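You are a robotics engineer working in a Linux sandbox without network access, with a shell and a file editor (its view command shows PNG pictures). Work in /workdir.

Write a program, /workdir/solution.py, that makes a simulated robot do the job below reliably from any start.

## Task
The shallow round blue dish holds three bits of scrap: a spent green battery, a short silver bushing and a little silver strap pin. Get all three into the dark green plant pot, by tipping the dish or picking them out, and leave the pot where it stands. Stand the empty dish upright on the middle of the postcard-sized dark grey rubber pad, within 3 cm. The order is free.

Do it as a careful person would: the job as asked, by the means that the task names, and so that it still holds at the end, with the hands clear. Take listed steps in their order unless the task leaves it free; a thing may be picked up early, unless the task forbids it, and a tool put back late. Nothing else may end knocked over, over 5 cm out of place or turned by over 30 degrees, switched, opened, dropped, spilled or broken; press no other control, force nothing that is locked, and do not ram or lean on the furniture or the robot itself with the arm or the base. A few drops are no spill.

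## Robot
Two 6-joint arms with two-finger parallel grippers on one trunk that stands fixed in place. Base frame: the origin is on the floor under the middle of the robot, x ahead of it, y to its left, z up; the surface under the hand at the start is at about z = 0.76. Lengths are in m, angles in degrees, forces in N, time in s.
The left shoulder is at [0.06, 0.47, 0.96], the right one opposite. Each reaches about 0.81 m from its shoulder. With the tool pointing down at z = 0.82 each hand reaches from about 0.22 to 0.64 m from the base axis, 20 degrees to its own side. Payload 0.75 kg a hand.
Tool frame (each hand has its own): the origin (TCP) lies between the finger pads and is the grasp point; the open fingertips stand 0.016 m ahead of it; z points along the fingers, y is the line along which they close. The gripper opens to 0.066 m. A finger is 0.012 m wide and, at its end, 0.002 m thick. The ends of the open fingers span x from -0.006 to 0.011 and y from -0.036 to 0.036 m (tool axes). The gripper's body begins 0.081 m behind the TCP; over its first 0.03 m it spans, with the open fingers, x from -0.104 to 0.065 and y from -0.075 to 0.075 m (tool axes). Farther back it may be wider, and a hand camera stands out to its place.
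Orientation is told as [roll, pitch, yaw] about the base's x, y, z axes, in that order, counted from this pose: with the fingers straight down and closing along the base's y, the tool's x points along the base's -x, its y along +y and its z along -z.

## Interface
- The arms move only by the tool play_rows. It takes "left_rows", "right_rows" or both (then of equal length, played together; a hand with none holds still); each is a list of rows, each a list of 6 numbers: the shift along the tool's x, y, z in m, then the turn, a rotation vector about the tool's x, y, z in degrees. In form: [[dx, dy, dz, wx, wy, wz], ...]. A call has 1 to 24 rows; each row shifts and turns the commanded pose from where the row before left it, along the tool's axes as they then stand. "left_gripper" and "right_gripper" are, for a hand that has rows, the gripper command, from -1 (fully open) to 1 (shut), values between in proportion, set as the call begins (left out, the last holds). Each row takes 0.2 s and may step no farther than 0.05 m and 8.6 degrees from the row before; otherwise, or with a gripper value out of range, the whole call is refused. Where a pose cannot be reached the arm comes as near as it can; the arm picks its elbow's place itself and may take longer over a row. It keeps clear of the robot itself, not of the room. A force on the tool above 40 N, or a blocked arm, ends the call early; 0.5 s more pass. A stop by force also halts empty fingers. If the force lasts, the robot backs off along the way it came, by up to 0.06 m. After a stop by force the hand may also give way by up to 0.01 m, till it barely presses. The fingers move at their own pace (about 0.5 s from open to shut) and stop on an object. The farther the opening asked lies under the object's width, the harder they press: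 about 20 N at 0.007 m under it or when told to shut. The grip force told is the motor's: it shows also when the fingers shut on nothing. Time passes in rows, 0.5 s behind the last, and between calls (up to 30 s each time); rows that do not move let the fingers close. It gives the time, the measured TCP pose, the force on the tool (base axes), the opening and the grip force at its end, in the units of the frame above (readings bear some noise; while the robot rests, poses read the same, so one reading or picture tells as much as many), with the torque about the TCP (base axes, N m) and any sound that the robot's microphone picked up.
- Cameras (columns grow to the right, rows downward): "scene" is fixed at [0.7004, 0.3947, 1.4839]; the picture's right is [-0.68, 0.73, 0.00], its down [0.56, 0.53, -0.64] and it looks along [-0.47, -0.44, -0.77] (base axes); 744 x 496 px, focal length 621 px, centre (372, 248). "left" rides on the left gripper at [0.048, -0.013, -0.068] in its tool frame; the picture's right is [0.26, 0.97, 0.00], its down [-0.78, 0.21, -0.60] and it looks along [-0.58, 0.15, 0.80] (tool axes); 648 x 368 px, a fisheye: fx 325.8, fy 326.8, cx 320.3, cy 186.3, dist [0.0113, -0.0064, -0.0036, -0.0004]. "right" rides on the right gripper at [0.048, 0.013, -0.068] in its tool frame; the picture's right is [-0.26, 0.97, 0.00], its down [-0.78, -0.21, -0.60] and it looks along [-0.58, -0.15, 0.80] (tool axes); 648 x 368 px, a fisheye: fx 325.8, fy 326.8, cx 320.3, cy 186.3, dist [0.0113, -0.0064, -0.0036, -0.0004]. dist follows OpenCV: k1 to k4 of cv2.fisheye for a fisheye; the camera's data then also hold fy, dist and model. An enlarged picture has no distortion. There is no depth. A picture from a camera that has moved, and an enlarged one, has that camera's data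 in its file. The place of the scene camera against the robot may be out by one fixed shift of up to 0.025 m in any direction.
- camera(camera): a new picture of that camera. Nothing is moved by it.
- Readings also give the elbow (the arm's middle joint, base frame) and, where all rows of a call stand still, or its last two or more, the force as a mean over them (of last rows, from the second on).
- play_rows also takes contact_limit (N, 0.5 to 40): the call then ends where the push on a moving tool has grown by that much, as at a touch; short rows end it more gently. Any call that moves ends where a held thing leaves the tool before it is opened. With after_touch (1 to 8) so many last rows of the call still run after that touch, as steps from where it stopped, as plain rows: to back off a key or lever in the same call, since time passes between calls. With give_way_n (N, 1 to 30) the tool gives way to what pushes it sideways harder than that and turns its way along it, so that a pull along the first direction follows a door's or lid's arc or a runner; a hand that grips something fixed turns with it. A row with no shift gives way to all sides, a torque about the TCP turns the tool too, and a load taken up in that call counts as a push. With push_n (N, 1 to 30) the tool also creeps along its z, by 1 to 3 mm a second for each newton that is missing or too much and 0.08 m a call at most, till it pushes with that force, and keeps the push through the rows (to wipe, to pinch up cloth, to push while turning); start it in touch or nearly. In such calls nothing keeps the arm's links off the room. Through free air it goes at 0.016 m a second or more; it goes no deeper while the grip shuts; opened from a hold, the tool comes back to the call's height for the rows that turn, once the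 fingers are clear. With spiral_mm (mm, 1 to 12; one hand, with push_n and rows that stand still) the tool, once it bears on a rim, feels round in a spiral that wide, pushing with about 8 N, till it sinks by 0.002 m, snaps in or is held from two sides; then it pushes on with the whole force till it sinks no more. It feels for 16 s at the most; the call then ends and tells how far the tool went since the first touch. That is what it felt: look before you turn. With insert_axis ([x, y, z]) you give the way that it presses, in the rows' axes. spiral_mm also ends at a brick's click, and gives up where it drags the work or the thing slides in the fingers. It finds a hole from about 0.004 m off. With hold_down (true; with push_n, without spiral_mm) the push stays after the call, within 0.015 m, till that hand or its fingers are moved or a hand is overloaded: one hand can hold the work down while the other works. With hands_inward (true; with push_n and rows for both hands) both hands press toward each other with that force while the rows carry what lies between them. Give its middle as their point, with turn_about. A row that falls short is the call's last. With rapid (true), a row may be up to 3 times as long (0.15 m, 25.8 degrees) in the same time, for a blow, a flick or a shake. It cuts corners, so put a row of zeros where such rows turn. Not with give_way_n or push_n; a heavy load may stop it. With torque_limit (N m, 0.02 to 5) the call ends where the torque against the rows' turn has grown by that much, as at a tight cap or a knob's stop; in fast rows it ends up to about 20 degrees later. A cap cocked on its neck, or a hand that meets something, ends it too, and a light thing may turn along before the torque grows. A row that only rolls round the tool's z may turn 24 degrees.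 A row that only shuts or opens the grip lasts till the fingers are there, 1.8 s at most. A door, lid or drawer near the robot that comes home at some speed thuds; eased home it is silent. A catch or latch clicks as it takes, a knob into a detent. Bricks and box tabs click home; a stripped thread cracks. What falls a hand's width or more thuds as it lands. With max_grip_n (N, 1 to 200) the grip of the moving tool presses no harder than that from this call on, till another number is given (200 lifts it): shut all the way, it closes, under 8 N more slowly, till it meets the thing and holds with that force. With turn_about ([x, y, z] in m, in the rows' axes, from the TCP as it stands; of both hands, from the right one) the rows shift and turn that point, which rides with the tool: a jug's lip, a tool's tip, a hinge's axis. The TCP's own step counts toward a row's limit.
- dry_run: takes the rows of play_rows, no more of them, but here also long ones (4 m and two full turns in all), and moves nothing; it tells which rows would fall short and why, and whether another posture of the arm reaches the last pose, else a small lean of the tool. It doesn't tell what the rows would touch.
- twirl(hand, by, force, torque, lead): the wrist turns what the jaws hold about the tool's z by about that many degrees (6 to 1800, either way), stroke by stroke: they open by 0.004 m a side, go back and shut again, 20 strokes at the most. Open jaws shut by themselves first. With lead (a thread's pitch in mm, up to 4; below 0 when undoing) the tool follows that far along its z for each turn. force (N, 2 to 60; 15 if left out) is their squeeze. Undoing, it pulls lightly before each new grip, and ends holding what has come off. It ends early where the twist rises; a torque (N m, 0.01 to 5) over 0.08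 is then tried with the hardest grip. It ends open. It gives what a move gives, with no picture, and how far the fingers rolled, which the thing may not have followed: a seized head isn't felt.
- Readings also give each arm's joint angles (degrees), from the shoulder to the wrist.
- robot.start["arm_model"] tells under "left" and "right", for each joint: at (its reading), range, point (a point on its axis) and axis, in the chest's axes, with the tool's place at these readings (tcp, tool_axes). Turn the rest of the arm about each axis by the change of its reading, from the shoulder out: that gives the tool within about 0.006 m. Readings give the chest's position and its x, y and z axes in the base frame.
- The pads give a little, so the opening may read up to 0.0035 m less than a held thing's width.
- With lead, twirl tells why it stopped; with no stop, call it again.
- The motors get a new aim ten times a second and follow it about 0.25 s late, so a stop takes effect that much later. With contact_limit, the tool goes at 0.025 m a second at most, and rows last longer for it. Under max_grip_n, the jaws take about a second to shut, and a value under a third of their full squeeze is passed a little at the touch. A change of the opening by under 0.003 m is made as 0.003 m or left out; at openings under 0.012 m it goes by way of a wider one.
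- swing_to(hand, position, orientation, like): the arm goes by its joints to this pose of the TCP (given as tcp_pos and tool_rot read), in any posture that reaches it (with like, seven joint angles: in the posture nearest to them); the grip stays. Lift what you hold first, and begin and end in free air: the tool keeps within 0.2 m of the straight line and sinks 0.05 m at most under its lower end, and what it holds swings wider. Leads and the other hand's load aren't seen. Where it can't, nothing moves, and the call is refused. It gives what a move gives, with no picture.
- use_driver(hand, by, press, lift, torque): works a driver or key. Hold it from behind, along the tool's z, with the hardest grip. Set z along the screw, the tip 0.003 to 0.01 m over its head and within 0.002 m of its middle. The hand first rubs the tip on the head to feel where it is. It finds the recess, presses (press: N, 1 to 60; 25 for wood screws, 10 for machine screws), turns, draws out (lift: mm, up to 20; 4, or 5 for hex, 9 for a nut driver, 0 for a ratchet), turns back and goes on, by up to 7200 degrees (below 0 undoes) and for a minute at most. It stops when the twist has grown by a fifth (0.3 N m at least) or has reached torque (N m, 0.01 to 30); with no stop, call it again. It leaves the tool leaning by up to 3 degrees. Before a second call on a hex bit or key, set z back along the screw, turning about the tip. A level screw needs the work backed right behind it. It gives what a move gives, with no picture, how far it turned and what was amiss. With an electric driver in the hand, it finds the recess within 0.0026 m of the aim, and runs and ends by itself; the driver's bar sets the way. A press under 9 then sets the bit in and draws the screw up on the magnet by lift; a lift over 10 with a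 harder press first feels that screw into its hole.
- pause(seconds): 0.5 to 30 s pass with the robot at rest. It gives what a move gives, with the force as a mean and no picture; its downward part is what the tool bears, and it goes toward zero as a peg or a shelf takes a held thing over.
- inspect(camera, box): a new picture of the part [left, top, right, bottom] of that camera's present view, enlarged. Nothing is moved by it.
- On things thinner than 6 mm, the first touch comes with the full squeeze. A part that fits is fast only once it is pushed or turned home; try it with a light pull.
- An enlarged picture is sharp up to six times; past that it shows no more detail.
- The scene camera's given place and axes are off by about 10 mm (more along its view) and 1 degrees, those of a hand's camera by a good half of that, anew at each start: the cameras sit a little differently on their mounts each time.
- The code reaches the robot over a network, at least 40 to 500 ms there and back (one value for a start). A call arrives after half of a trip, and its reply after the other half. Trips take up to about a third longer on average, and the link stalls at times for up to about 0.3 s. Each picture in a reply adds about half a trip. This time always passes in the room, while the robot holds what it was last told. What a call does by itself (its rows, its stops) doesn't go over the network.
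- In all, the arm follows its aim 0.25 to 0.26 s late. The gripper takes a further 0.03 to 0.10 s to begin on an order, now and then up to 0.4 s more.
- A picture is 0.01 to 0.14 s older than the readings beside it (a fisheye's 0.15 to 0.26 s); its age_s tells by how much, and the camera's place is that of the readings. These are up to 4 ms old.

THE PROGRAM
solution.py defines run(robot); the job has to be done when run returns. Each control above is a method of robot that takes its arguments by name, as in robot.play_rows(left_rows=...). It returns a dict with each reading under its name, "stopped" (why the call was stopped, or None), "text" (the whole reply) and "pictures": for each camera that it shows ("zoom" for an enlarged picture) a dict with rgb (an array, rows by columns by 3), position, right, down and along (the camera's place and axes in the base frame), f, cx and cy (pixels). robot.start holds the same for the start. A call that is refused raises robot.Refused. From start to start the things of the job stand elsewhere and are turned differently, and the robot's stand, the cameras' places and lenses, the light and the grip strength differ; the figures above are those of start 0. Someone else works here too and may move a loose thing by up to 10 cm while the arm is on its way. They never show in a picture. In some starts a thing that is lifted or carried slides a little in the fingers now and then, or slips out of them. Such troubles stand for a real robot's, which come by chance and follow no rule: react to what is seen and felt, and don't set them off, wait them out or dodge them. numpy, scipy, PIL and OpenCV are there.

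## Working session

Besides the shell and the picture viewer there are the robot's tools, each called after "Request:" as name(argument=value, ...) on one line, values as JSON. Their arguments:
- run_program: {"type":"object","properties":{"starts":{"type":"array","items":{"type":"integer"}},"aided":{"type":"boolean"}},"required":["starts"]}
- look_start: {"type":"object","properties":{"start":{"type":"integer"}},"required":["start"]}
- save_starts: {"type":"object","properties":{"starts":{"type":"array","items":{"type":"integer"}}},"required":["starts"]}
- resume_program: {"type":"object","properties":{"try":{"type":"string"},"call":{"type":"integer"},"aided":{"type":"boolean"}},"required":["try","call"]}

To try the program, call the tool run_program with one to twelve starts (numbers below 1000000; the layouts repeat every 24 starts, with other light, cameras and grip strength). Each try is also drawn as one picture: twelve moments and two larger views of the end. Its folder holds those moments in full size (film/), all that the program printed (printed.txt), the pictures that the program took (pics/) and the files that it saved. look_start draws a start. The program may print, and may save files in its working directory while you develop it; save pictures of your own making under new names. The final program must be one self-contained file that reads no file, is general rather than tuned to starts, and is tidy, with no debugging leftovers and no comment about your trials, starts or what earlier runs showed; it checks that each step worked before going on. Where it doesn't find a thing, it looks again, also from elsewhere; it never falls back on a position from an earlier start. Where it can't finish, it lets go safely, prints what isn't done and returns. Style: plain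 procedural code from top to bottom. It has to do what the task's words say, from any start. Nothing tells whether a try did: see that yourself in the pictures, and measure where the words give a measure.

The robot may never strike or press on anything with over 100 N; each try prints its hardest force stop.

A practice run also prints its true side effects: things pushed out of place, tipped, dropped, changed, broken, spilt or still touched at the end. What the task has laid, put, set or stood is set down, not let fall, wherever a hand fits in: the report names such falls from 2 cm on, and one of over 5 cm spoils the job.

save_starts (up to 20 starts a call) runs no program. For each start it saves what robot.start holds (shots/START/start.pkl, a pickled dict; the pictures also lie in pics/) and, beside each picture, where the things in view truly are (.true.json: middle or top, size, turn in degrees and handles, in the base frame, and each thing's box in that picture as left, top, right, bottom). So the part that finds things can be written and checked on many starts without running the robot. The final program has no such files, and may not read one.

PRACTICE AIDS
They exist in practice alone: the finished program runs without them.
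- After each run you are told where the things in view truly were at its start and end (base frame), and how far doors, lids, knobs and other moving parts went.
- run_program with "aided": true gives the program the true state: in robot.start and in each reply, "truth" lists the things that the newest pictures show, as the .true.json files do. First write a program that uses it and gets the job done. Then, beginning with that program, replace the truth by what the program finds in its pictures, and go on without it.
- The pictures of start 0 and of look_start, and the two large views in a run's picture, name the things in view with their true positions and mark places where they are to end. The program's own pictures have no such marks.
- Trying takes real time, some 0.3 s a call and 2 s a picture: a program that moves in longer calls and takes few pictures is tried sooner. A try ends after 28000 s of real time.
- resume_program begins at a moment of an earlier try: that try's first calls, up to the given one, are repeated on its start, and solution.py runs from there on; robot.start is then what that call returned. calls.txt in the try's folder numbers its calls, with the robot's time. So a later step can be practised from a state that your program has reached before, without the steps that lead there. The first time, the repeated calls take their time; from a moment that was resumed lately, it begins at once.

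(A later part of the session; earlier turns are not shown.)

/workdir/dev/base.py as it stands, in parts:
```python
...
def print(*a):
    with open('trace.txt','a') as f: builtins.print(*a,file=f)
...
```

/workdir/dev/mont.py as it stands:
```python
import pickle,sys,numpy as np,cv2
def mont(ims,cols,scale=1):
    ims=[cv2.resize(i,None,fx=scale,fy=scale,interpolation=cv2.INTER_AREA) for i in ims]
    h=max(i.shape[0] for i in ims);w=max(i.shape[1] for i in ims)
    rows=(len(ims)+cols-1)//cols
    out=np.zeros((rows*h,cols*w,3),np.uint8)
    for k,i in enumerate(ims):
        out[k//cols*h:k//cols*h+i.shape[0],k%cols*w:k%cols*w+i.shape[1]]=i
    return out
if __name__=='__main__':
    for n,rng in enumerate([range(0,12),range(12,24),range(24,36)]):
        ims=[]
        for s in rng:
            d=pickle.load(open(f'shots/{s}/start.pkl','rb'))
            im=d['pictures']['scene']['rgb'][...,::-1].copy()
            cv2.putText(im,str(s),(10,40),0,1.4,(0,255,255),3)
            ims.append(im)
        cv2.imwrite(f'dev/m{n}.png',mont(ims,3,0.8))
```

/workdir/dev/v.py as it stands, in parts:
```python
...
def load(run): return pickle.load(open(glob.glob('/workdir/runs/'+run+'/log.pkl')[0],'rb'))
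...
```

```bash
cd /workdir; cat src/4_motion.py src/5_job.py; cat build.sh dev/hook.py
```

```text
# ---------------------------------------------------------------- the arms

def joints_for(hand, pose):
    """The joint angles for a pose, and how far the wrist is then from the shoulder."""
    tip, axes = pose
    wrist = tip - axes @ WRIST_TO_TIP - SHOULDER[hand]
    stretch = np.linalg.norm(wrist)
    bend = np.arccos(np.clip((stretch ** 2 - UPPER_ARM ** 2 - FOREARM ** 2) / (2 * UPPER_ARM * FOREARM), -1, 1))
    lift = np.arccos(wrist[2] / stretch) - np.arctan2(FOREARM * np.sin(bend), UPPER_ARM + FOREARM * np.cos(bend))
    turn = np.arctan2(wrist[1], wrist[0])
    m = (about_z(np.degrees(turn)) @ about_y(np.degrees(lift + bend))).T @ axes
    flex = np.arccos(np.clip(m[2, 2], -1, 1))
    return np.degrees([turn, lift, bend, np.arctan2(m[1, 2], m[0, 2]), flex, np.arctan2(m[2, 1], -m[2, 0])]), stretch


def pose_for(hand, joints):
    upper = about_z(joints[0]) @ about_y(joints[1])
    fore = upper @ about_y(joints[2])
    axes = fore @ about_z(joints[3]) @ about_y(joints[4]) @ about_z(joints[5])
    return SHOULDER[hand] + UPPER_ARM * upper[:, 2] + FOREARM * fore[:, 2] + axes @ WRIST_TO_TIP, axes


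def awkwardness(hand, pose, opening, pot):
    """0 for an easy pose. From about 1 on it comes near a limit of the arm, the pot, the base or the bench."""
    joints, stretch = joints_for(hand, pose)
    fingers = np.vstack([FINGER, KNUCKLE])
    points = np.vstack([BODY, finger_points(fingers, opening, 1), finger_points(fingers, opening, -1)])
    points = (points - TIP) @ pose[1].T + pose[0]
    from_pot = np.hypot(np.maximum(apart(points, pot) - POT["rings"][0][0], 0), np.maximum(points[:, 2] - pot[2], 0))
    from_base = np.maximum(points[:, 0] - BASE_FRONT, points[:, 2] - BASE_TOP)
    room = min(from_pot.min(), from_base.min(), points[:len(BODY), 2].min() - TABLE_Z - DISH["height"])
    excess = [(stretch - 0.556) / 0.018, (0.2 - stretch) / 0.02, (27 - joints[4]) / 10, (joints[4] - 112) / 8,
              (abs(joints[3]) - 135) / 20, (abs(joints[5]) - 150) / 10, (0.025 - room) / 0.01]
    return np.sum(np.maximum(excess, 0) ** 2)


def take_readings(arm, reply):
    hand = arm["hand"]
    axes = Rotation.from_euler("xyz", reply[hand + "_tool_rot"], degrees=True).as_matrix() @ about_y(180)
    arm["pose"] = np.array(reply[hand + "_tcp_pos"]) + axes @ TIP, axes
    arm["opening"] = reply[hand + "_grip_width"]


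def new_arm(robot, hand):
    arm = {"robot": robot, "hand": hand, "bias": np.zeros(6), "rising": np.zeros(6, int), "mount_fit": 0.0}
    take_readings(arm, robot.start)
    tip, axes = arm["command"] = arm["pose"]
    mounted = moved_camera(robot.start["pictures"][hand], axes.T, TIP - axes.T @ tip)
    arm["mount"] = {key: mounted[key] for key in ("position", "right", "down", "along")}
    calibrate(arm, prepared(mounted))
    # Rows count from the commanded pose, which is known exactly only after it has been set once.
    take_readings(arm, robot.swing_to(hand=hand, position=list(robot.start[hand + "_tcp_pos"]),
                                      orientation=list(robot.start[hand + "_tool_rot"]),
                                      like=list(robot.start[hand + "_joint angles"])))
    return arm


def calibrate(arm, pic):
    """Corrects the camera's place on the hand by the open fingers, if this picture shows them best so far."""
    if arm["mount_fit"] < 0.95:
        pic = {**pic, **arm["mount"]}
        rotation, shift, fit = fit_mount(pic, arm["opening"])
        if fit > max(arm["mount_fit"], 0.75):
            pic = moved_camera(pic, rotation, shift)
            arm["mount"], arm["mount_fit"] = {key: pic[key] for key in arm["mount"]}, fit


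def steps_between(start, end, parts):
    """The poses at these parts of the straight way from start to end."""
    turn = Rotation.from_matrix(start[1].T @ end[1]).as_rotvec()
    return [(start[0] + part * (end[0] - start[0]), start[1] @ Rotation.from_rotvec(part * turn).as_matrix())
            for part in parts]


def row_between(start, end):
    shift = start[1].T @ (end[0] - end[1] @ TIP - start[0] + start[1] @ TIP)
    return np.append(shift, Rotation.from_matrix(start[1].T @ end[1]).as_rotvec(degrees=True))


def rows_needed(row, step, turn):
    return int(max(np.linalg.norm(row[:3]) / step, np.linalg.norm(row[3:]) / turn)) + 1


def eased(count):
    parts = np.linspace(0, 1, int(1.5 * count) + 2)[1:]
    return parts * parts * (3 - 2 * parts)


def wrapped(angles):
    return (angles + 180) % 360 - 180


def follow(arm, poses, touching=False):
    """Takes the hand through the poses, with each joint's command ahead by its slack. False if it was stopped."""
    hand, commands = arm["hand"], [arm["command"]]
    last = joints_for(hand, arm["pose"])[0]
    for pose in poses:
        joints = joints_for(hand, pose)[0]
        change = wrapped(joints - last)
        moves = np.abs(change) > 0.12
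        arm["rising"][moves], last[moves] = change[moves] > 0, joints[moves]
        scale = np.array([1, apart(pose[0], SHOULDER[hand]) + 0.02, 1, 1, 1, 1])
        aim = joints + scale * (SLACK[arm["rising"], range(6)] + arm["bias"])
        command = pose_for(hand, aim)
        count = rows_needed(row_between(commands[-1], command), 0.04, 8.0)
        commands += steps_between(commands[-1], command, np.arange(1, count + 1) / count)
    commands.append(commands[-1])
    rows = [row_between(a, b).tolist() for a, b in zip(commands, commands[1:])]
    for first in range(0, len(rows), 24):
        reply = arm["robot"].play_rows(**{hand + "_rows": rows[first:first + 24]})
        take_readings(arm, reply)
        if reply["stopped"]:
            arm["command"] = arm["pose"]
            return False
    arm["command"] = commands[-1]
    if not touching:
        short = wrapped(joints - joints_for(hand, arm["pose"])[0]) / scale
        arm["bias"] = np.clip(arm["bias"] + 0.4 * short, -2, 2)
    return True


def move(arm, tip, axes=None, step=0.02, touching=False):
    """Moves the fingertips along a straight line, by about step in each row."""
    goal = tip, arm["pose"][1] if axes is None else axes
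    count = rows_needed(row_between(arm["pose"], goal), step, 6.0)
    return follow(arm, steps_between(arm["pose"], goal, eased(count)), touching)


def travel(arm, pose, height=TRAVEL_Z):
    """Rises to the height, crosses over to above the pose, turning each joint the direct way, and comes down."""
    hand, (tip, axes) = arm["hand"], arm["pose"]
    if apart(tip, pose[0]) < 0.1 and tip[2] > VIEW_Z - 0.015:
        height = min(height, VIEW_Z)
    if tip[2] < height - 0.015 and not move(arm, within_reach(hand, np.append(tip[:2], height), axes)):
        return False
    above = np.append(pose[0][:2], max(height, pose[0][2])), pose[1]
    start, end = joints_for(hand, arm["pose"])[0], joints_for(hand, above)[0]
    count = int(max(np.abs(end - start).max() / 7, np.linalg.norm(above[0] - arm["pose"][0]) / 0.03)) + 1
    poses = []
    for part in eased(count):
        axes = pose_for(hand, start + part * (end - start))[1]
        poses.append((within_reach(hand, arm["pose"][0] + part * (above[0] - arm["pose"][0]), axes), axes))
    if above[0][2] > pose[0][2]:
        poses += steps_between(above, pose, eased(rows_needed(row_between(above, pose), 0.02, 6.0)))
    return follow(arm, poses)


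def within_reach(hand, tip, axes):
    """The fingertips' place, drawn in level toward the shoulder where the arm would else be stretched out."""
    wrist = tip - axes @ WRIST_TO_TIP - SHOULDER[hand]
    level, most = np.hypot(*wrist[:2]), np.sqrt(max(0.575 ** 2 - wrist[2] ** 2, 0.0))
    return tip - np.append(wrist[:2], 0.0) * max(1 - most / level, 0.0)


def set_opening(arm, opening):
    hand = arm["hand"]
    grip = float(np.clip(1 - 2 * opening / FULL_OPENING, -1, 1))
    take_readings(arm, arm["robot"].play_rows(**{hand + "_rows": [[0.0] * 6] * 3, hand + "_gripper": grip}))


def holding(arm):
    return 0.0015 < arm["opening"] < 0.021


def look(arm):
    """A picture from the hand's camera, in the frame of the arm's readings, without the fingers and what they hold."""
    hand, (tip, axes) = arm["hand"], arm["pose"]
    pic = prepared(arm["robot"].camera(camera=hand)["pictures"][hand])
    if arm["opening"] > 0.06:
        calibrate(arm, pic)
    hidden = [finger_points(part, arm["opening"], side) for part in (FINGER, KNUCKLE) for side in (-1, 1)]
    if holding(arm):
        hidden.append(TIP + np.array(list(product((-0.03, 0.03), (-0.008, 0.008), (-0.012, 0.004)))))
    pic = masked({**pic, **arm["mount"]}, hidden, 4)
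    return {**moved_camera(pic, axes, tip - axes @ TIP), "tip": tip}


# ---------------------------------------------------------------- looking about

def place_of(bench, name):
    """Where the arms should expect a thing: where the scene camera last saw it, corrected by what a hand saw."""
    return bench["seen"][name] + bench["offset"]


def park(arm, choice=0):
    """Takes the hand up and aside. Choice 0 is the spot where it hides least from the scene camera."""
    hand = arm["hand"]
    sight = np.linspace(arm["robot"].start["pictures"]["scene"]["position"], [0.4, 0.0, TABLE_Z], 30)
    spots = []
    for heading in np.sign(SHOULDER[hand][1]) * np.array([0.0, 40.0, 80.0]):
        tip = SHOULDER[hand] + about_z(heading) @ [0.25, 0.0, 0.07]
        room = min(np.linalg.norm(sight - tip - up * UP, axis=1).min() for up in (0.0, 0.12, 0.25))
        spots.append((-min(room, 0.3), (tip, tool_axes(heading + 180))))
    pose = sorted(spots, key=lambda spot: spot[0])[choice][1]
    for _ in range(3):
        if np.linalg.norm(arm["pose"][0] - pose[0]) < 0.05 or travel(arm, pose):
            return


def view_axes(arm, tip, pot):
    """Tool axes with the camera on top, so that it sees what lies under the fingertips: (cost, axes)."""
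    hand, options = arm["hand"], []
    now = joints_for(hand, arm["pose"])[0]
    for aside, pitch in product(range(-60, 61, 10), range(25, 76, 5)):
        axes = tool_axes(bearing(tip - SHOULDER[hand]) + aside, pitch)
        way = np.abs(joints_for(hand, (tip, axes))[0] - now).max()
        options.append((awkwardness(hand, (tip, axes), arm["opening"], pot) + (pitch / 60) ** 2 + way / 600, axes))
    return cheapest(options)


def note_things(bench, pic, with_pad):
    """Notes the things that the picture shows and gives their names."""
    seen = {name: find_round(pic, name)[0] for name in ("dish", "pot")}
    seen["pad"] = find_pad(pic, seen["dish"]) if with_pad else None
    seen = {name: place - bench["offset"] * ("tip" in pic) for name, place in seen.items() if place is not None}
    bench["seen"].update(seen)
    return set(seen)


def scene_picture(bench):
    return prepared(bench["robot"].camera(camera="scene")["pictures"]["scene"])


def survey(bench, needed):
    """Looks over the bench; while a needed thing is missing, again with the hands aside, then with their cameras."""
    missing = set(needed) - note_things(bench, scene_picture(bench), "pad" in needed)
    for choice in (0, 1):
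        if missing:
            for arm in bench["arms"]:
                park(arm, choice)
            missing -= note_things(bench, scene_picture(bench), "pad" in missing)
    for arm in bench["arms"]:
        for x, y in ((0.3, 0.06), (0.42, 0.16), (0.44, 0.0)):
            tip = np.array([x, y * np.sign(SHOULDER[arm["hand"]][1]), 1.0])
            if missing and travel(arm, (tip, view_axes(arm, tip, np.zeros(3))[1])):
                pic = look(arm)
                missing -= note_things(bench, pic, "pad" in missing)
                if not missing or y == 0.0:
                    park(arm)
    if missing:
        raise RuntimeError("could not find the " + " and the ".join(sorted(missing)))


def view_dish(arm, bench):
    """The dish's place, and a level picture of it from right above, between the open fingers."""
    set_opening(arm, FULL_OPENING)
    aside = np.zeros(3)
    for attempt in range(8):
        expected = place_of(bench, "dish")
        tip = np.append((expected + aside)[:2], VIEW_Z)
        travel(arm, (tip, view_axes(arm, tip, place_of(bench, "pot"))[1]))
        pic = look(arm)
        dish, lean = find_round(pic, "dish", expected)
        if dish is None:
            bench["offset"] = np.zeros(3)
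            survey(bench, ["dish"])
        elif arm["mount_fit"]:
            survey(bench, ["dish"] if apart(dish, expected) > 0.015 else [])
            bench["offset"] = dish - bench["seen"]["dish"]
            if apart(dish, tip) < 0.02:
                return dish, moved_camera(pic, lean.T, pic["tip"] - lean.T @ pic["tip"])
        away = bearing(place_of(bench, "dish") - place_of(bench, "pot")) + 70 * (attempt % 3 - 1)
        aside = about_z(away) @ [0.07, 0.0, 0.0] * (not arm["mount_fit"] or dish is None and attempt > 1)
    raise RuntimeError("the hand's camera does not get a clear view of the dish")


def home_in(arm, name, place, offsets, axes, tolerance):
    """Brings the fingertips to each offset from the dish or the pot in turn, and looks at it from each.

    At the last one it corrects until they are within the tolerance. Gives the thing's place, or None if it is gone.
    """
    for index, offset in enumerate(offsets + offsets[-1:] * 3):
        if not move(arm, place + offset, axes, 0.012):
            return None
        expected, place = place, find_round(look(arm), name, place)[0]
        if place is None or apart(place, expected) > 0.03:
            return None
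        if index >= len(offsets) - 1 and apart(place + offset, arm["pose"][0]) < tolerance:
            return place
    return place if apart(place + offset, arm["pose"][0]) < 2.5 * tolerance else None


# ---------------------------------------------------------------- the bits

def plan_pick(hand, bit, others, pot, dish=None):
    """Tool axes across a bit's length, with the fingers clear of other bits and the dish's wall: (cost, axes)."""
    length, lie = np.linalg.norm(bit["half"]), bearing(bit["half"])
    fingertips = np.array(list(product((-0.006, 0.0, 0.006), (-1, 1), [0.0]))) * [1, PICK_OPENING / 2 + 0.002, 1]
    obstacles = [other["place"] + part * other["half"] for other in others for part in np.linspace(-1, 1, 7)]
    options = []
    for heading in lie + np.arange(0, 360, 10):
        fingers = bit["place"] + fingertips @ about_z(heading).T
        gaps = [min((apart(fingers, point).min() for point in obstacles), default=1.0) - BIT_RADIUS - 0.002,
                1.0 if dish is None else DISH_FLOOR_RADIUS + 0.002 - apart(fingers, dish).max()]
        cost = np.sum((np.maximum(0.005 - np.array(gaps), 0) / 0.003) ** 2)
        cost += (length * np.sin(np.radians(heading - lie)) / 0.003) ** 2
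        options.append((cost + 0.3 * (1 - np.cos(np.radians(heading - bearing(bit["place"] - SHOULDER[hand])))), heading))
    least = cheapest(options)[0]
    leaning = []
    for (cost, heading), pitch, roll in product(options, range(-24, 31, 6), (-10, -5, 0, 5, 10)):
        if cost < least + 6:
            axes = tool_axes(heading, pitch, roll)
            cost += awkwardness(hand, (bit["place"], axes), PICK_OPENING, pot)
            leaning.append((cost + ((pitch - 4) / 18) ** 2 + (roll / 8) ** 2, axes))
    return cheapest(leaning)


def plan_release(arm, pot):
    """How high over the pot's rim and with which tool axes to let go: (cost, height, axes)."""
    options = []
    for height in (0.0, 0.01, 0.02, 0.03):
        cost, axes = view_axes(arm, pot + (height + 0.02) * UP, pot)
        options.append((cost + 20 * height, height, axes))
    return cheapest(options)


def pick_from_dish(arm, bench, dish, bits):
    """Takes the handiest of the bits in the dish. True if the fingers have shut on one."""
    plans = []
    for bit in bits:
        cost, axes = plan_pick(arm["hand"], bit, [b for b in bits if b is not bit], place_of(bench, "pot"), dish)
        plans.append((cost - 100 * np.linalg.norm(bit["half"]), axes, bit))
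    _, axes, bit = cheapest(plans)
    offset = np.append((bit["place"] - dish)[:2], PICK_HEIGHT - DISH_DEPTH)
    set_opening(arm, PICK_OPENING)
    if not travel(arm, (dish + offset + 0.04 * UP, axes), VIEW_Z):
        return False
    dish = home_in(arm, "dish", dish, [offset + 0.04 * UP, offset + 0.024 * UP], axes, 0.002)
    if dish is None or not move(arm, dish + offset, axes, 0.008, touching=True):
        return False
    set_opening(arm, 0.0)
    return holding(arm)


def drop_in_pot(arm, bench):
    """Carries the held bit to the pot's mouth and lets it go there. False if it got lost or the pot wasn't reached."""
    for _ in range(5):
        expected = place_of(bench, "pot")
        cost, height, axes = plan_release(arm, expected)
        if cost > OUT_OF_REACH:
            return False
        # The fingers hide a pot that is right under them, so it is looked at from short of it.
        back = axes[:, 2] * [1, 1, 0] / axes[2, 2]
        far, near = [up * UP + back * min(up, most / np.linalg.norm(back)) for up, most in ((0.06, 0.11), (0.042, 0.05))]
        arrived = travel(arm, (expected + far, axes))
        if not holding(arm):
            return False
        pot = find_round(look(arm), "pot", expected)[0] if arrived else None
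        if pot is None:
            survey(bench, ["pot"])
            continue
        bench["seen"]["pot"] = pot - bench["offset"]
        pot = home_in(arm, "pot", pot, [near], axes, 0.015) if apart(pot, expected) < 0.035 else None
        if pot is not None and move(arm, pot + near[2] * UP, axes) and move(arm, pot + height * UP, axes, 0.012):
            last = find_round(look(arm), "pot", pot)[0]
            if holding(arm) and apart(arm["pose"][0], pot if last is None else last) < 0.013:
                set_opening(arm, arm["opening"] + 0.014)
                return True
    return False


def empty_dish(bench):
    arm, in_pot = bench["arms"][0], 0
    for _ in range(10):
        dish, pic = view_dish(arm, bench)
        bits = find_bits(pic, dish)
        if not bits:
            return
        if pick_from_dish(arm, bench, dish, bits) and drop_in_pot(arm, bench):
            in_pot += 1
        elif holding(arm):
            raise RuntimeError("no pot")
        else:
            set_opening(arm, PICK_OPENING)
            move(arm, arm["pose"][0] + 0.06 * UP)


# ---------------------------------------------------------------- the dish

def rim_grip(side, flip):
    """A pinch on the dish's wall on the side with this bearing: the fingertips' offset from the dish, and axes."""
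    axes = tool_axes(side + 90 * flip, 0.0, flip * DISH_WALL_LEAN)
    return about_z(side) @ [0.0435, 0.0, 0.0] + 0.012 * axes[:, 2], axes


def plan_carry(hand, dish, goal, pot):
    """The best way to take the dish round the pot: (cost, poses from the pinch to the set-down)."""
    parts = np.linspace(0, 1, 9)[:, None]
    across = np.cross(UP, goal - dish) / max(apart(goal, dish), 0.05)
    ways = []
    for bulge in np.arange(-0.18, 0.19, 0.03):
        way = dish + parts * (goal - dish) + np.sin(np.pi * parts) * bulge * across
        gap = apart(way, pot) - DISH["rings"][0][0] - POT["rings"][0][0]
        wanted = np.minimum(0.045, np.minimum(gap[0] + apart(way, dish) / 3, gap[-1] + apart(way, goal) / 3))
        excess = np.append((wanted - gap) / 0.015, (BASE_FRONT + 0.09 - way[1:-1, 0]) / 0.02)
        ways.append((np.sum(np.maximum(excess, 0) ** 2) + (bulge / 0.12) ** 2, way))
    options = []
    turns = range(-90, 91, 30)
    for (cost, way), first, last, flip in product(sorted(ways, key=lambda way: way[0])[:2], turns, turns, (-1, 1)):
        poses = []
        for place, part in zip(way, parts[:, 0]):
            offset, axes = rim_grip(bearing(place - SHOULDER[hand]) + 180 + first + part * (last - first), flip)
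            poses.append((place + offset, axes))
        cost += max(awkwardness(hand, pose, RIM_OPENING, pot) for pose in poses)
        options.append((cost + (first / 120) ** 2 + ((last - first) / 120) ** 2, poses))
    return cheapest(options)


def carry_dish(arm, bench, goal):
    """Pinches the dish's wall, carries the dish low to the goal (as the scene camera sees it) and sets it down."""
    dish, _ = view_dish(arm, bench)
    way = np.append((goal - bench["seen"]["dish"])[:2], 0.0)
    _, poses = plan_carry(arm["hand"], dish, dish + way, place_of(bench, "pot"))
    offset, axes = poses[0][0] - dish, poses[0][1]
    set_opening(arm, RIM_OPENING)
    if not travel(arm, (dish + offset - 0.05 * axes[:, 2], axes), VIEW_Z):
        return
    dish = home_in(arm, "dish", dish, [offset - 0.05 * axes[:, 2], offset - 0.025 * axes[:, 2]], axes, 0.002)
    if dish is None or not move(arm, dish + offset, axes, 0.008):
        return
    set_opening(arm, 0.0)
    level = arm["pose"][0][2]
    if holding(arm) and move(arm, arm["pose"][0] + CARRY_HEIGHT * UP, step=0.008):
        shift = dish + offset + CARRY_HEIGHT * UP - poses[0][0]
        poses = [(tip + shift, axes) for tip, axes in poses]
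        count = sum(rows_needed(row_between(a, b), 0.02, 5.0) for a, b in zip(poses, poses[1:]))
        follow(arm, [steps_between(*poses[int(at):int(at) + 2], [at % 1])[0] for at in eased(count) * (len(poses) - 1.001)])
    if holding(arm):
        move(arm, np.append(arm["pose"][0][:2], level - 0.001), step=0.006, touching=True)
    set_opening(arm, 0.023)
    move(arm, arm["pose"][0] - 0.06 * arm["pose"][1][:, 2], step=0.01)


def place_dish(bench):
    for attempt in range(5):
        for arm in bench["arms"]:
            park(arm)
        survey(bench, ["dish", "pot", "pad"])
        if apart(bench["seen"]["dish"], bench["seen"]["pad"]) < 0.018:
            return
        carry_dish(bench["arms"][0], bench, bench["seen"]["pad"])
    raise RuntimeError("the dish does not stand on the middle of the pad")


def run(robot):
    bench = {"robot": robot, "arms": [new_arm(robot, hand) for hand in HANDS], "seen": {}, "offset": np.zeros(3)}
    try:
        for arm in bench["arms"]:
            park(arm)
        survey(bench, ["dish", "pot", "pad"])
        empty_dish(bench)
        place_dish(bench)
    except (RuntimeError, robot.Refused) as trouble:
        print("Not finished:", trouble)
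#!/bin/bash
# build.sh [dev [True]]
cd /workdir
cat src/*.py > solution.py
if [ "$1" = dev ]; then echo "TRUE_BITS = ${2:-False}" >> solution.py; cat dev/hook.py $3 >> solution.py; fi
python -c "import ast;ast.parse(open('solution.py').read())" && wc -l solution.py


# ================= development hooks
import pickle as _pk, builtins as _b
np.set_printoptions(suppress=True, precision=4, linewidth=220)
_MV = []
_LOG, _T = [], {"truth": None, "time": 0}
def _tr(*a):
    with open("trace.txt", "a") as f: _b.print("%6.1f" % _T["time"], *a, file=f)
def _true(n):
    for t in _T["truth"] or []:
        if t["name"] == n: return t
class _R:
    def __init__(s, r): s.r, s.start, s.Refused = r, r.start, r.Refused
    def __getattr__(s, n):
        def call(**k):
            r = getattr(s.r, n)(**k)
            if "time" in r: _T["time"] = r["time"]; _T["last"] = r
            if r.get("truth") and r.get("pictures"): _T["truth"] = r["truth"]
            if r.get("stopped"): _tr("STOP", r["stopped"])
            if n == "camera": _T["raw"] = r
            return r
        return call
def _keep(tag, pic, **k):
    _LOG.append(dict(tag=tag, time=_T["time"], truth=_T["truth"], pic={a: b for a, b in pic.items() if a not in ("smooth", "warmth", "usable")}, usable=pic["usable"] > 0.5, **k))
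_follow = follow
def follow(arm, poses, touching=False):
    q0 = joints_for(arm["hand"], arm["pose"])[0]; c0 = joints_for(arm["hand"], arm["command"])[0]
    ok = _follow(arm, poses, touching)
    _MV.append(dict(q0=q0, c0=c0, path=np.array([joints_for(arm["hand"], p)[0] for p in poses]), c=joints_for(arm["hand"], arm["command"])[0], q=joints_for(arm["hand"], arm["pose"])[0], rising=arm["rising"].copy(), touching=touching, ok=ok, hand=arm["hand"], reach=apart(poses[-1][0], SHOULDER[arm["hand"]]) + 0.02, F=_T["last"][arm["hand"] + "_force"], time=_T["time"]))
    q, st = joints_for(arm["hand"], arm["pose"])
    _tr("  go", arm["hand"][0], poses[-1][0].round(3), "err", ((arm["pose"][0] - poses[-1][0]) * 1000).round(1), "deg", Rotation.from_matrix(arm["pose"][1] @ poses[-1][1].T).as_rotvec(degrees=True).round(1), "q", q.round(0), "st %.3f" % st, "F", _T["last"][arm["hand"] + "_force"], "w", arm["opening"], "" if ok else "STOPPED")
    return ok
_set_opening = set_opening
def set_opening(arm, o):
    p0, was = arm["pose"][0], arm["opening"]
    _set_opening(arm, o); _tr("  grip", round(o, 4), "->", arm["opening"], "drift", ((arm["pose"][0] - p0) * 1000).round(1))
    if 0.012 < was < 0.015 and o > was and p0[2] > 0.82 and TRUE_BITS:
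        _keep("released", prepared(arm["robot"].camera(camera="scene")["pictures"]["scene"]))
_fo = fit_outline
def fit_outline(*a):
    r = _fo(*a); _T["fit"] = (round(float(r[1]), 2), round(float(r[2]), 2)); return r
_find_round = find_round
def find_round(pic, name, near=None):
    _T["fit"] = None
    p, lean = _find_round(pic, name, near)
    t = _true("pick dish" if name == "dish" else "plant pot")
    _keep(("hand " if "tip" in pic else "scene ") + name, pic, place=p, lean=lean, near=near) if "tip" in pic or name == "dish" else None
    _tr("see#%d" % (len(_LOG) - 1), "hand" if "tip" in pic else "scene", name, p, "lean", Rotation.from_matrix(lean).as_rotvec(degrees=True).round(1)[:2], _T["fit"], "vs true", None if t is None or p is None else ((p - [*t["centre"][:2], t["foot_top_z"][1]]) * 1000).round(0))
    return p, lean
_fit_mount = fit_mount
def fit_mount(pic, o):
    m = _fit_mount(pic, o); _tr("mount", (m[1] * 1000).round(1), _T["fit"]); return m
def _true_bits(dish):
    d = _true("pick dish"); out = []
    for n in ("aa battery", "tuner bushing", "strap pin"):
        t = _true(n)
        if t and d and apart(t["centre"], np.array(d["centre"])) < 0.045 and t["centre"][2] < 0.8:
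            half = about_z(t["yaw"]) @ [0.018, 0, 0] if n == "aa battery" else np.zeros(3)
            out.append({"place": np.append((dish + np.array(t["centre"]) - d["centre"])[:2], dish[2] - DISH_DEPTH), "half": half, "name": n})
    return out
_find_bits = globals().get("find_bits")
def find_bits(pic, dish):
    tb = _true_bits(dish)
    bits = tb if _find_bits is None or TRUE_BITS else _find_bits(pic, dish)
    _keep("bits", pic, place=dish)
    _tr("bits#%d" % (len(_LOG) - 1), [(((b["place"] - dish)[:2] * 1000).round(1), (b["half"][:2] * 1000).round(0)) for b in bits], "true", [((b["place"] - dish)[:2] * 1000).round(0) for b in tb])
    return bits
def _wrap(name, show=lambda r: r):
    f = globals()[name]
    def g(*a, **k):
        r = f(*a, **k); _tr(name, "->", show(r)); return r
    globals()[name] = g
for _n in ("pick_from_dish", "drop_in_pot", "carry_dish", "home_in", "find_pad", "park"): _wrap(_n)
_wrap("plan_pick", lambda r: (round(float(r[0]), 2), None if r[1] is None else (r[1][:, 1].round(2), r[1][:, 2].round(2))))
_wrap("plan_release", lambda r: (round(float(r[0]), 2), r[1], round(float(np.degrees(np.arccos(-r[2][2, 2]))))))
_wrap("plan_carry", lambda r: round(float(r[0]), 2))
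_run = run
def run(robot):
    try: _run(_R(robot))
    finally:
        _pk.dump(_LOG, open("log.pkl", "wb")); _pk.dump(_MV, open("moves.pkl", "wb")); _tr("end")
```

```bash
cd /workdir; cat dev/tv.py dev/v.py dev/s.sh dev/mv.py; python - <<'E'
import pickle
L=pickle.load(open('runs/010_start5/log.pkl','rb'))
for l in L:
    if l['tag']=='bits':
        for t in l['truth']: print(t)
        break
E
ls runs/010_start5 runs/010_start5/*/ | head -60
```

```text
import sys,pickle,glob;sys.path.insert(0,'/workdir/dev')
from v import *
def items(pat):
    for f in sorted(sum((glob.glob('/workdir/runs/'+p+'/log.pkl') for p in pat),[])):
        for i,e in enumerate(pickle.load(open(f,'rb'))):
            if e['tag']=='bits':
                pic={**prepared(e['pic']),'usable':e['usable'].astype(np.float32)}
                yield f.split('/')[-2].replace('_start','s')+'#%d'%i,pic,e['place'],e['truth']
if __name__=='__main__':
    ims=[]
    for name,pic,d,T in items(sys.argv[1:]):
        rgb,us,pl=top_view(pic,zone_around(d,0.05),d[2]-DISH_DEPTH+0.007,0.0005)
        im=rgb[:200,:200,::-1].astype(np.uint8).copy();cv2.putText(im,name,(2,12),0,0.4,(0,255,255),1);ims.append(im)
    cv2.imwrite('/workdir/dev/a.png',mont(ims[:63],9,1))
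# v.py cols scale run:idx,idx|tag ...   draws the logged pictures with masks and fits
import sys,pickle,glob;sys.path.insert(0,'/workdir/dev')
from mont import mont
exec(''.join(open(f).read() for f in sorted(glob.glob('/workdir/src/*.py'))))
def load(run): return pickle.load(open(glob.glob('/workdir/runs/'+run+'/log.pkl')[0],'rb'))
def draw(e,label):
    pic=e['pic'];im=pic['rgb'][...,::-1].copy()
    cs,_=cv2.findContours((~e['usable']).astype(np.uint8),cv2.RETR_LIST,cv2.CHAIN_APPROX_NONE);cv2.drawContours(im,cs,-1,(255,0,255),1)
    if e.get('place') is not None and 'lean' in e:
        th=DISH if 'dish' in e['tag'] else POT;pv=pic.get('tip',np.zeros(3))
        for r,d in th['rings'][::2]:
            for u in project(pic,(circle(r,48)-d*UP+e['place']-pv)@e['lean'].T+pv):cv2.circle(im,tuple(np.clip(u,-99,999).round().astype(int)),1,(0,255,0),-1)
    if im.shape[0]>368: im=cv2.resize(im,None,fx=368/im.shape[0],fy=368/im.shape[0],interpolation=cv2.INTER_AREA)
    cv2.putText(im,label+' '+e['tag'],(5,22),0,0.7,(0,255,255),2);return im
if __name__=='__main__':
    ims=[]
    for a in sys.argv[3:]:
        run,sel=a.split(':');L=load(run)
        idx=[int(i) for i in sel.split(',')] if sel[0].isdigit() else [i for i,e in enumerate(L) if e['tag']==sel.replace('_',' ')]
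        ims+=[draw(L[i],run.split('start')[-1]+'#%d'%i) for i in idx]
    cv2.imwrite('/workdir/dev/a.png',mont(ims,int(sys.argv[1]),float(sys.argv[2])))
#!/bin/bash
# short summary of traces
for d in "$@"; do echo "== $d"; grep -E "STOP stop|None|False|grip 0.0 |mount|plan_release|plan_carry|carry_dish" $d/trace.txt | grep -vE "vs true None$|park|carry_dish" | sed -E 's/ +/ /g; s/stopped in row//; s/; the commanded.*//' | cut -c1-70 | tr '\n' '|'; echo; done
import sys,pickle,numpy as np
for d in sys.argv[1:]:
    L=pickle.load(open(d+'/log.pkl','rb'));last={};print('==',d)
    for i,e in enumerate(L):
        for t in e['truth'] or []:
            if t['name'] in('plant pot','pick dish','parts pad'):
                c=np.array(t['centre'])
                if t['name'] in last and np.linalg.norm(c-last[t['name']][0])>0.0018: print('  ',t['name'],'moved',((c-last[t['name']][0])*1000).round(),'between #%d (%.0f s) and #%d (%.0f s)'%(*last[t['name']][1:],i,e['time']),e['tag'])
                last[t['name']]=(c,i,e['time'])
{'name': 'aa battery', 'centre': [0.462, 0.13, 0.774], 'size': [0.05, 0.014, 0.015], 'yaw': -90.0, 'tilt': 0, 'foot_top_z': [0.767, 0.781]}
{'name': 'plant pot', 'centre': [0.42, -0.138, 0.803], 'size': [0.084, 0.082, 0.085], 'yaw': 167.0, 'tilt': 0, 'foot_top_z': [0.76, 0.845]}
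{'name': 'tuner bushing', 'centre': [0.434, 0.114, 0.775], 'size': [0.013, 0.013, 0.017], 'yaw': -90.0, 'tilt': 0, 'foot_top_z': [0.767, 0.784]}
{'name': 'strap pin', 'centre': [0.434, 0.146, 0.772], 'size': [0.012, 0.012, 0.011], 'yaw': -90.0, 'tilt': 0, 'foot_top_z': [0.767, 0.778]}
{'name': 'pick dish', 'centre': [0.45, 0.13, 0.772], 'size': [0.09, 0.088, 0.024], 'yaw': -90.0, 'tilt': 0, 'foot_top_z': [0.76, 0.784]}
{'name': 'parts pad', 'centre': [0.281, 0.002, 0.761], 'size': [0.16, 0.092, 0.002], 'yaw': 22.0, 'tilt': 0, 'foot_top_z': [0.76, 0.762]}
{'name': 'sanding block', 'centre': [0.57, -0.08, 0.773], 'size': [0.071, 0.041, 0.026], 'yaw': -20.0, 'tilt': 0, 'foot_top_z': [0.76, 0.786]}
{'name': 'rosewood blank', 'centre': [0.67, 0.05, 0.763], 'size': [0.2, 0.054, 0.007], 'yaw': -87.0, 'tilt': 0, 'foot_top_z': [0.76, 0.767]}
{'name': 'buffing cloth', 'centre': [0.603, 0.328, 0.763], 'corners': [[0.703, 0.235, 0.763], [0.695, 0.432, 0.763], [0.496, 0.425, 0.763], [0.504, 0.228, 0.763]], 'top_z': 0.765, 'own_corners': [[0.496, 0.425, 0.763], [0.504, 0.228, 0.763], [0.703, 0.235, 0.763], [0.695, 0.432, 0.763]], 'lies_open': 1.0}
{'name': 'hex key', 'centre': [0.78, 0.19, 0.762], 'size': [0.095, 0.036, 0.005], 'yaw': -80.0, 'tilt': 0, 'foot_top_z': [0.76, 0.765], 'handles': [[0.763, 0.197, 0.762]]}
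{'name': 'cross screwdriver', 'centre': [0.55, -0.31, 0.775], 'size': [0.204, 0.034, 0.031], 'yaw': -82.0, 'tilt': 0, 'foot_top_z': [0.76, 0.791], 'handles': [[0.542, -0.254, 0.775]]}
{'name': 'brass control plate', 'centre': [0.71, -0.15, 0.761], 'size': [0.084, 0.028, 0.003], 'yaw': -70.0, 'tilt': 0, 'foot_top_z': [0.76, 0.763]}
{'name': 'brass slide', 'centre': [0.78, -0.08, 0.79], 'size': [0.025, 0.025, 0.06], 'yaw': -90.0, 'tilt': 0, 'foot_top_z': [0.76, 0.82]}
{'name': 'flat screwdriver', 'centre': [0.605, -0.31, 0.775], 'size': [0.214, 0.034, 0.031], 'yaw': -86.0, 'tilt': 0, 'foot_top_z': [0.76, 0.791], 'handles': [[0.601, -0.25, 0.775]]}
runs/010_start5:
calls.txt
film
film.png
log.pkl
moves.pkl
pics
printed.txt
solution.py
trace.txt

runs/010_start5/film/:
00_0s.png
01_18s.png
02_42s.png
03_62s.png
04_79s.png
05_95s.png
06_122s.png
07_140s.png
08_166s.png
09_192s.png
10_233s.png
11_257s.png

runs/010_start5/pics/:
000_left.json
000_left.png
000_right.json
000_right.png
000_scene.json
000_scene.png
004_scene.json
004_scene.png
009_left.json
009_left.png
010_scene.json
010_scene.png
012_left.json
012_left.png
013_scene.json
013_scene.png
021_left.json
021_left.png
024_left.json
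024_left.png
026_left.json
026_left.png
033_left.json
033_left.png
036_left.json
036_left.png
039_scene.json
039_scene.png
044_left.json
044_left.png
045_scene.json
045_scene.png
053_left.json
053_left.png
```

```bash
cd /workdir; ./build.sh dev True
```

```text
878 solution.py
```

Request:
run_program(starts=[1,2,3,4,6,8,9,11], aided=true)

```text
start 1: the program ran to its end; ended at 241 s after 114 calls; force stops 0; side effects: none; picture: runs/011_start1/film.png
truly, at the start (base frame, m): aa battery middle [0.512, 0.18, 0.774], turned -90.0 degrees; plant pot middle [0.498, -0.026, 0.803], turned -157.0 degrees; tuner bushing middle [0.484, 0.164, 0.775], turned -90.0 degrees; strap pin middle [0.484, 0.196, 0.772], turned -90.0 degrees; pick dish middle [0.5, 0.18, 0.772], turned -90.0 degrees; parts pad middle [0.299, 0.034, 0.761], turned 120.0 degrees; sanding block middle [0.62, -0.03, 0.773], turned -20.0 degrees
truly, at the end (base frame, m): plant pot middle [0.497, -0.029, 0.803], turned -156.0 degrees; pick dish middle [0.298, 0.034, 0.774], turned -151.0 degrees; parts pad middle [0.299, 0.034, 0.761], turned 120.0 degrees

start 2: the program ran to its end; ended at 201 s after 107 calls; force stops 0; side effects: none; picture: runs/011_start2/film.png
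truly, at the start (base frame, m): aa battery middle [0.462, 0.08, 0.774], turned -90.0 degrees; plant pot middle [0.446, -0.064, 0.803], turned -106.0 degrees; tuner bushing middle [0.434, 0.064, 0.775], turned -90.0 degrees; strap pin middle [0.434, 0.096, 0.772], turned -90.0 degrees; pick dish middle [0.45, 0.08, 0.772], turned -90.0 degrees; parts pad middle [0.29, 0.067, 0.761], turned -139.0 degrees; buffing cloth middle [0.603, 0.278, 0.763], its own corners [[0.496, 0.374, 0.763], [0.504, 0.178, 0.763], [0.703, 0.185, 0.763], [0.695, 0.382, 0.763]], 100% lying open; sanding block middle [0.57, -0.13, 0.773], turned -20.0 degrees
truly, at the end (base frame, m): aa battery middle [0.436, -0.069, 0.771], turned -73.0 degrees; plant pot middle [0.447, -0.065, 0.803], turned -106.0 degrees; tuner bushing middle [0.424, -0.075, 0.772], turned 115.0 degrees; strap pin middle [0.451, -0.057, 0.77], turned -149.0 degrees; pick dish middle [0.292, 0.067, 0.774], turned -136.0 degrees; parts pad middle [0.29, 0.067, 0.761], turned -139.0 degrees; guitar pick middle [0.531, 0.508, 0.761], turned 60.0 degrees; cross screwdriver middle [0.55, -0.36, 0.775], turned -82.0 degrees; flat screwdriver middle [0.605, -0.36, 0.775], turned -86.0 degrees; buffing cloth middle [0.603, 0.278, 0.763], its own corners [[0.496, 0.374, 0.763], [0.504, 0.178, 0.763], [0.703, 0.185, 0.763], [0.695, 0.382, 0.763]], 100% lying open

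start 3: the program ran to its end; ended at 212 s after 113 calls; force stops 0; side effects: none; picture: runs/011_start3/film.png
truly, at the start (base frame, m): aa battery middle [0.512, 0.18, 0.774], turned -90.0 degrees; plant pot middle [0.405, -0.093, 0.803], turned 51.0 degrees; tuner bushing middle [0.484, 0.164, 0.775], turned -90.0 degrees; strap pin middle [0.484, 0.196, 0.772], turned -90.0 degrees; pick dish middle [0.5, 0.18, 0.772], turned -90.0 degrees; parts pad middle [0.316, 0.192, 0.761], turned 178.0 degrees; sanding block middle [0.62, -0.03, 0.773], turned -20.0 degrees
truly, at the end (base frame, m): aa battery middle [0.396, -0.094, 0.771], turned -106.0 degrees; plant pot middle [0.406, -0.096, 0.803], turned 48.0 degrees; pick dish middle [0.314, 0.187, 0.774], turned -126.0 degrees; parts pad middle [0.316, 0.192, 0.761], turned 178.0 degrees

start 4: the program ran to its end; ended at 366 s after 176 calls; force stops 0; side effects: none; picture: runs/011_start4/film.png
truly, at the start (base frame, m): aa battery middle [0.462, 0.03, 0.774], turned -90.0 degrees; plant pot middle [0.365, -0.119, 0.803], turned -134.0 degrees; tuner bushing middle [0.434, 0.014, 0.775], turned -90.0 degrees; strap pin middle [0.434, 0.046, 0.772], turned -90.0 degrees; pick dish middle [0.45, 0.03, 0.772], turned -90.0 degrees; parts pad middle [0.304, 0.033, 0.761], turned 176.0 degrees; sanding block middle [0.57, -0.18, 0.773], turned -20.0 degrees; buffing cloth middle [0.603, 0.228, 0.763], its own corners [[0.496, 0.325, 0.763], [0.504, 0.128, 0.763], [0.703, 0.135, 0.763], [0.695, 0.332, 0.763]], 100% lying open; rosewood blank middle [0.67, -0.05, 0.763], turned -87.0 degrees; cross screwdriver middle [0.55, -0.41, 0.775], turned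 -82.0 degrees
truly, at the end (base frame, m): plant pot middle [0.365, -0.119, 0.803], turned -134.0 degrees; pick dish middle [0.327, 0.05, 0.774], turned -130.0 degrees; parts pad middle [0.304, 0.033, 0.761], turned 176.0 degrees; buffing cloth middle [0.603, 0.228, 0.763], its own corners [[0.496, 0.325, 0.763], [0.504, 0.128, 0.763], [0.703, 0.135, 0.763], [0.695, 0.332, 0.763]], 100% lying open; cross screwdriver middle [0.55, -0.41, 0.775], turned -82.0 degrees; rosewood blank middle [0.67, -0.05, 0.763], turned -87.0 degrees; sanding block middle [0.57, -0.18, 0.773], turned -20.0 degrees; flat screwdriver middle [0.605, -0.41, 0.775], turned -86.0 degrees; hex key middle [0.78, 0.09, 0.762], turned -80.0 degrees
Not finished: the dish does not stand on the middle of the pad

start 6: the program ran to its end; ended at 219 s after 114 calls; force stops 0; side effects: none; picture: runs/011_start6/film.png
truly, at the start (base frame, m): aa battery middle [0.512, 0.18, 0.774], turned -90.0 degrees; plant pot middle [0.446, -0.101, 0.803], turned 122.0 degrees; tuner bushing middle [0.484, 0.164, 0.775], turned -90.0 degrees; strap pin middle [0.484, 0.196, 0.772], turned -90.0 degrees; pick dish middle [0.5, 0.18, 0.772], turned -90.0 degrees; parts pad middle [0.323, 0.17, 0.761], turned 58.0 degrees; sanding block middle [0.62, -0.03, 0.773], turned -20.0 degrees
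truly, at the end (base frame, m): plant pot middle [0.448, -0.106, 0.803], turned 123.0 degrees; tuner bushing middle [0.45, -0.124, 0.769], turned 12.0 degrees; strap pin middle [0.434, -0.126, 0.769], turned -92.0 degrees; pick dish middle [0.322, 0.166, 0.774], turned -134.0 degrees; parts pad middle [0.323, 0.17, 0.761], turned 58.0 degrees

start 8: the program ran to its end; ended at 232 s after 109 calls; force stops 0; side effects: none; picture: runs/011_start8/film.png
truly, at the start (base frame, m): aa battery middle [0.462, 0.03, 0.774], turned -90.0 degrees; plant pot middle [0.44, -0.135, 0.803], turned -1.0 degrees; tuner bushing middle [0.434, 0.014, 0.775], turned -90.0 degrees; strap pin middle [0.434, 0.046, 0.772], turned -90.0 degrees; pick dish middle [0.45, 0.03, 0.772], turned -90.0 degrees; parts pad middle [0.305, -0.11, 0.761], turned 32.0 degrees; sanding block middle [0.57, -0.18, 0.773], turned -20.0 degrees; buffing cloth middle [0.603, 0.228, 0.763], its own corners [[0.496, 0.325, 0.763], [0.504, 0.128, 0.763], [0.703, 0.135, 0.763], [0.695, 0.332, 0.763]], 100% lying open; cross screwdriver middle [0.55, -0.41, 0.775], turned -82.0 degrees; rosewood blank middle [0.67, -0.05, 0.763], turned -87.0 degrees
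truly, at the end (base frame, m): aa battery middle [0.443, -0.158, 0.789], turned 107.0 degrees; plant pot middle [0.44, -0.135, 0.803], turned -1.0 degrees; tuner bushing middle [0.432, -0.117, 0.769], turned -146.0 degrees; pick dish middle [0.308, -0.109, 0.774], turned -112.0 degrees; parts pad middle [0.305, -0.11, 0.761], turned 32.0 degrees; cross screwdriver middle [0.55, -0.41, 0.775], turned -82.0 degrees; flat screwdriver middle [0.605, -0.41, 0.775], turned -86.0 degrees

start 9: the program ran to its end; ended at 271 s after 126 calls; force stops 0; side effects: none; picture: runs/011_start9/film.png
truly, at the start (base frame, m): aa battery middle [0.462, 0.13, 0.774], turned -90.0 degrees; plant pot middle [0.463, -0.124, 0.803], turned -2.0 degrees; tuner bushing middle [0.434, 0.114, 0.775], turned -90.0 degrees; strap pin middle [0.434, 0.146, 0.772], turned -90.0 degrees; pick dish middle [0.45, 0.13, 0.772], turned -90.0 degrees; parts pad middle [0.301, 0.055, 0.761], turned 113.0 degrees; sanding block middle [0.57, -0.08, 0.773], turned -20.0 degrees; buffing cloth middle [0.603, 0.328, 0.763], its own corners [[0.496, 0.424, 0.763], [0.504, 0.228, 0.763], [0.703, 0.235, 0.763], [0.695, 0.432, 0.763]], 100% lying open
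truly, at the end (base frame, m): aa battery middle [0.469, -0.147, 0.789], turned 121.0 degrees; plant pot middle [0.464, -0.126, 0.803], turned -2.0 degrees; pick dish middle [0.295, 0.046, 0.774], turned -139.0 degrees; parts pad middle [0.301, 0.055, 0.761], turned 113.0 degrees; cross screwdriver middle [0.55, -0.31, 0.775], turned -82.0 degrees; buffing cloth middle [0.603, 0.328, 0.763], its own corners [[0.496, 0.424, 0.763], [0.504, 0.228, 0.763], [0.703, 0.235, 0.763], [0.695, 0.432, 0.763]], 100% lying open; flat screwdriver middle [0.605, -0.31, 0.775], turned -86.0 degrees
truly, parts that move: polisher switch turns from -24 (shut) to 24 (open) degrees: -24 at the start, -24 to -24 on the way, -24 at the end

start 11: the program ran to its end; ended at 201 s after 111 calls; force stops 0; side effects: none; picture: runs/011_start11/film.png
truly, at the start (base frame, m): aa battery middle [0.462, 0.08, 0.774], turned -90.0 degrees; plant pot middle [0.388, -0.112, 0.803], turned -155.0 degrees; tuner bushing middle [0.434, 0.064, 0.775], turned -90.0 degrees; strap pin middle [0.434, 0.096, 0.772], turned -90.0 degrees; pick dish middle [0.45, 0.08, 0.772], turned -90.0 degrees; parts pad middle [0.332, 0.104, 0.761], turned 83.0 degrees; sanding block middle [0.57, -0.13, 0.773], turned -20.0 degrees; buffing cloth middle [0.603, 0.278, 0.763], its own corners [[0.496, 0.375, 0.763], [0.504, 0.178, 0.763], [0.703, 0.185, 0.763], [0.695, 0.382, 0.763]], 100% lying open; cross screwdriver middle [0.55, -0.36, 0.775], turned -82.0 degrees; flat screwdriver middle [0.605, -0.36, 0.775], turned -86.0 degrees
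truly, at the end (base frame, m): plant pot middle [0.387, -0.115, 0.803], turned -155.0 degrees; pick dish middle [0.332, 0.11, 0.774], turned -128.0 degrees; parts pad middle [0.332, 0.104, 0.761], turned 83.0 degrees; cross screwdriver middle [0.55, -0.36, 0.775], turned -82.0 degrees; flat screwdriver middle [0.605, -0.36, 0.775], turned -86.0 degrees
```

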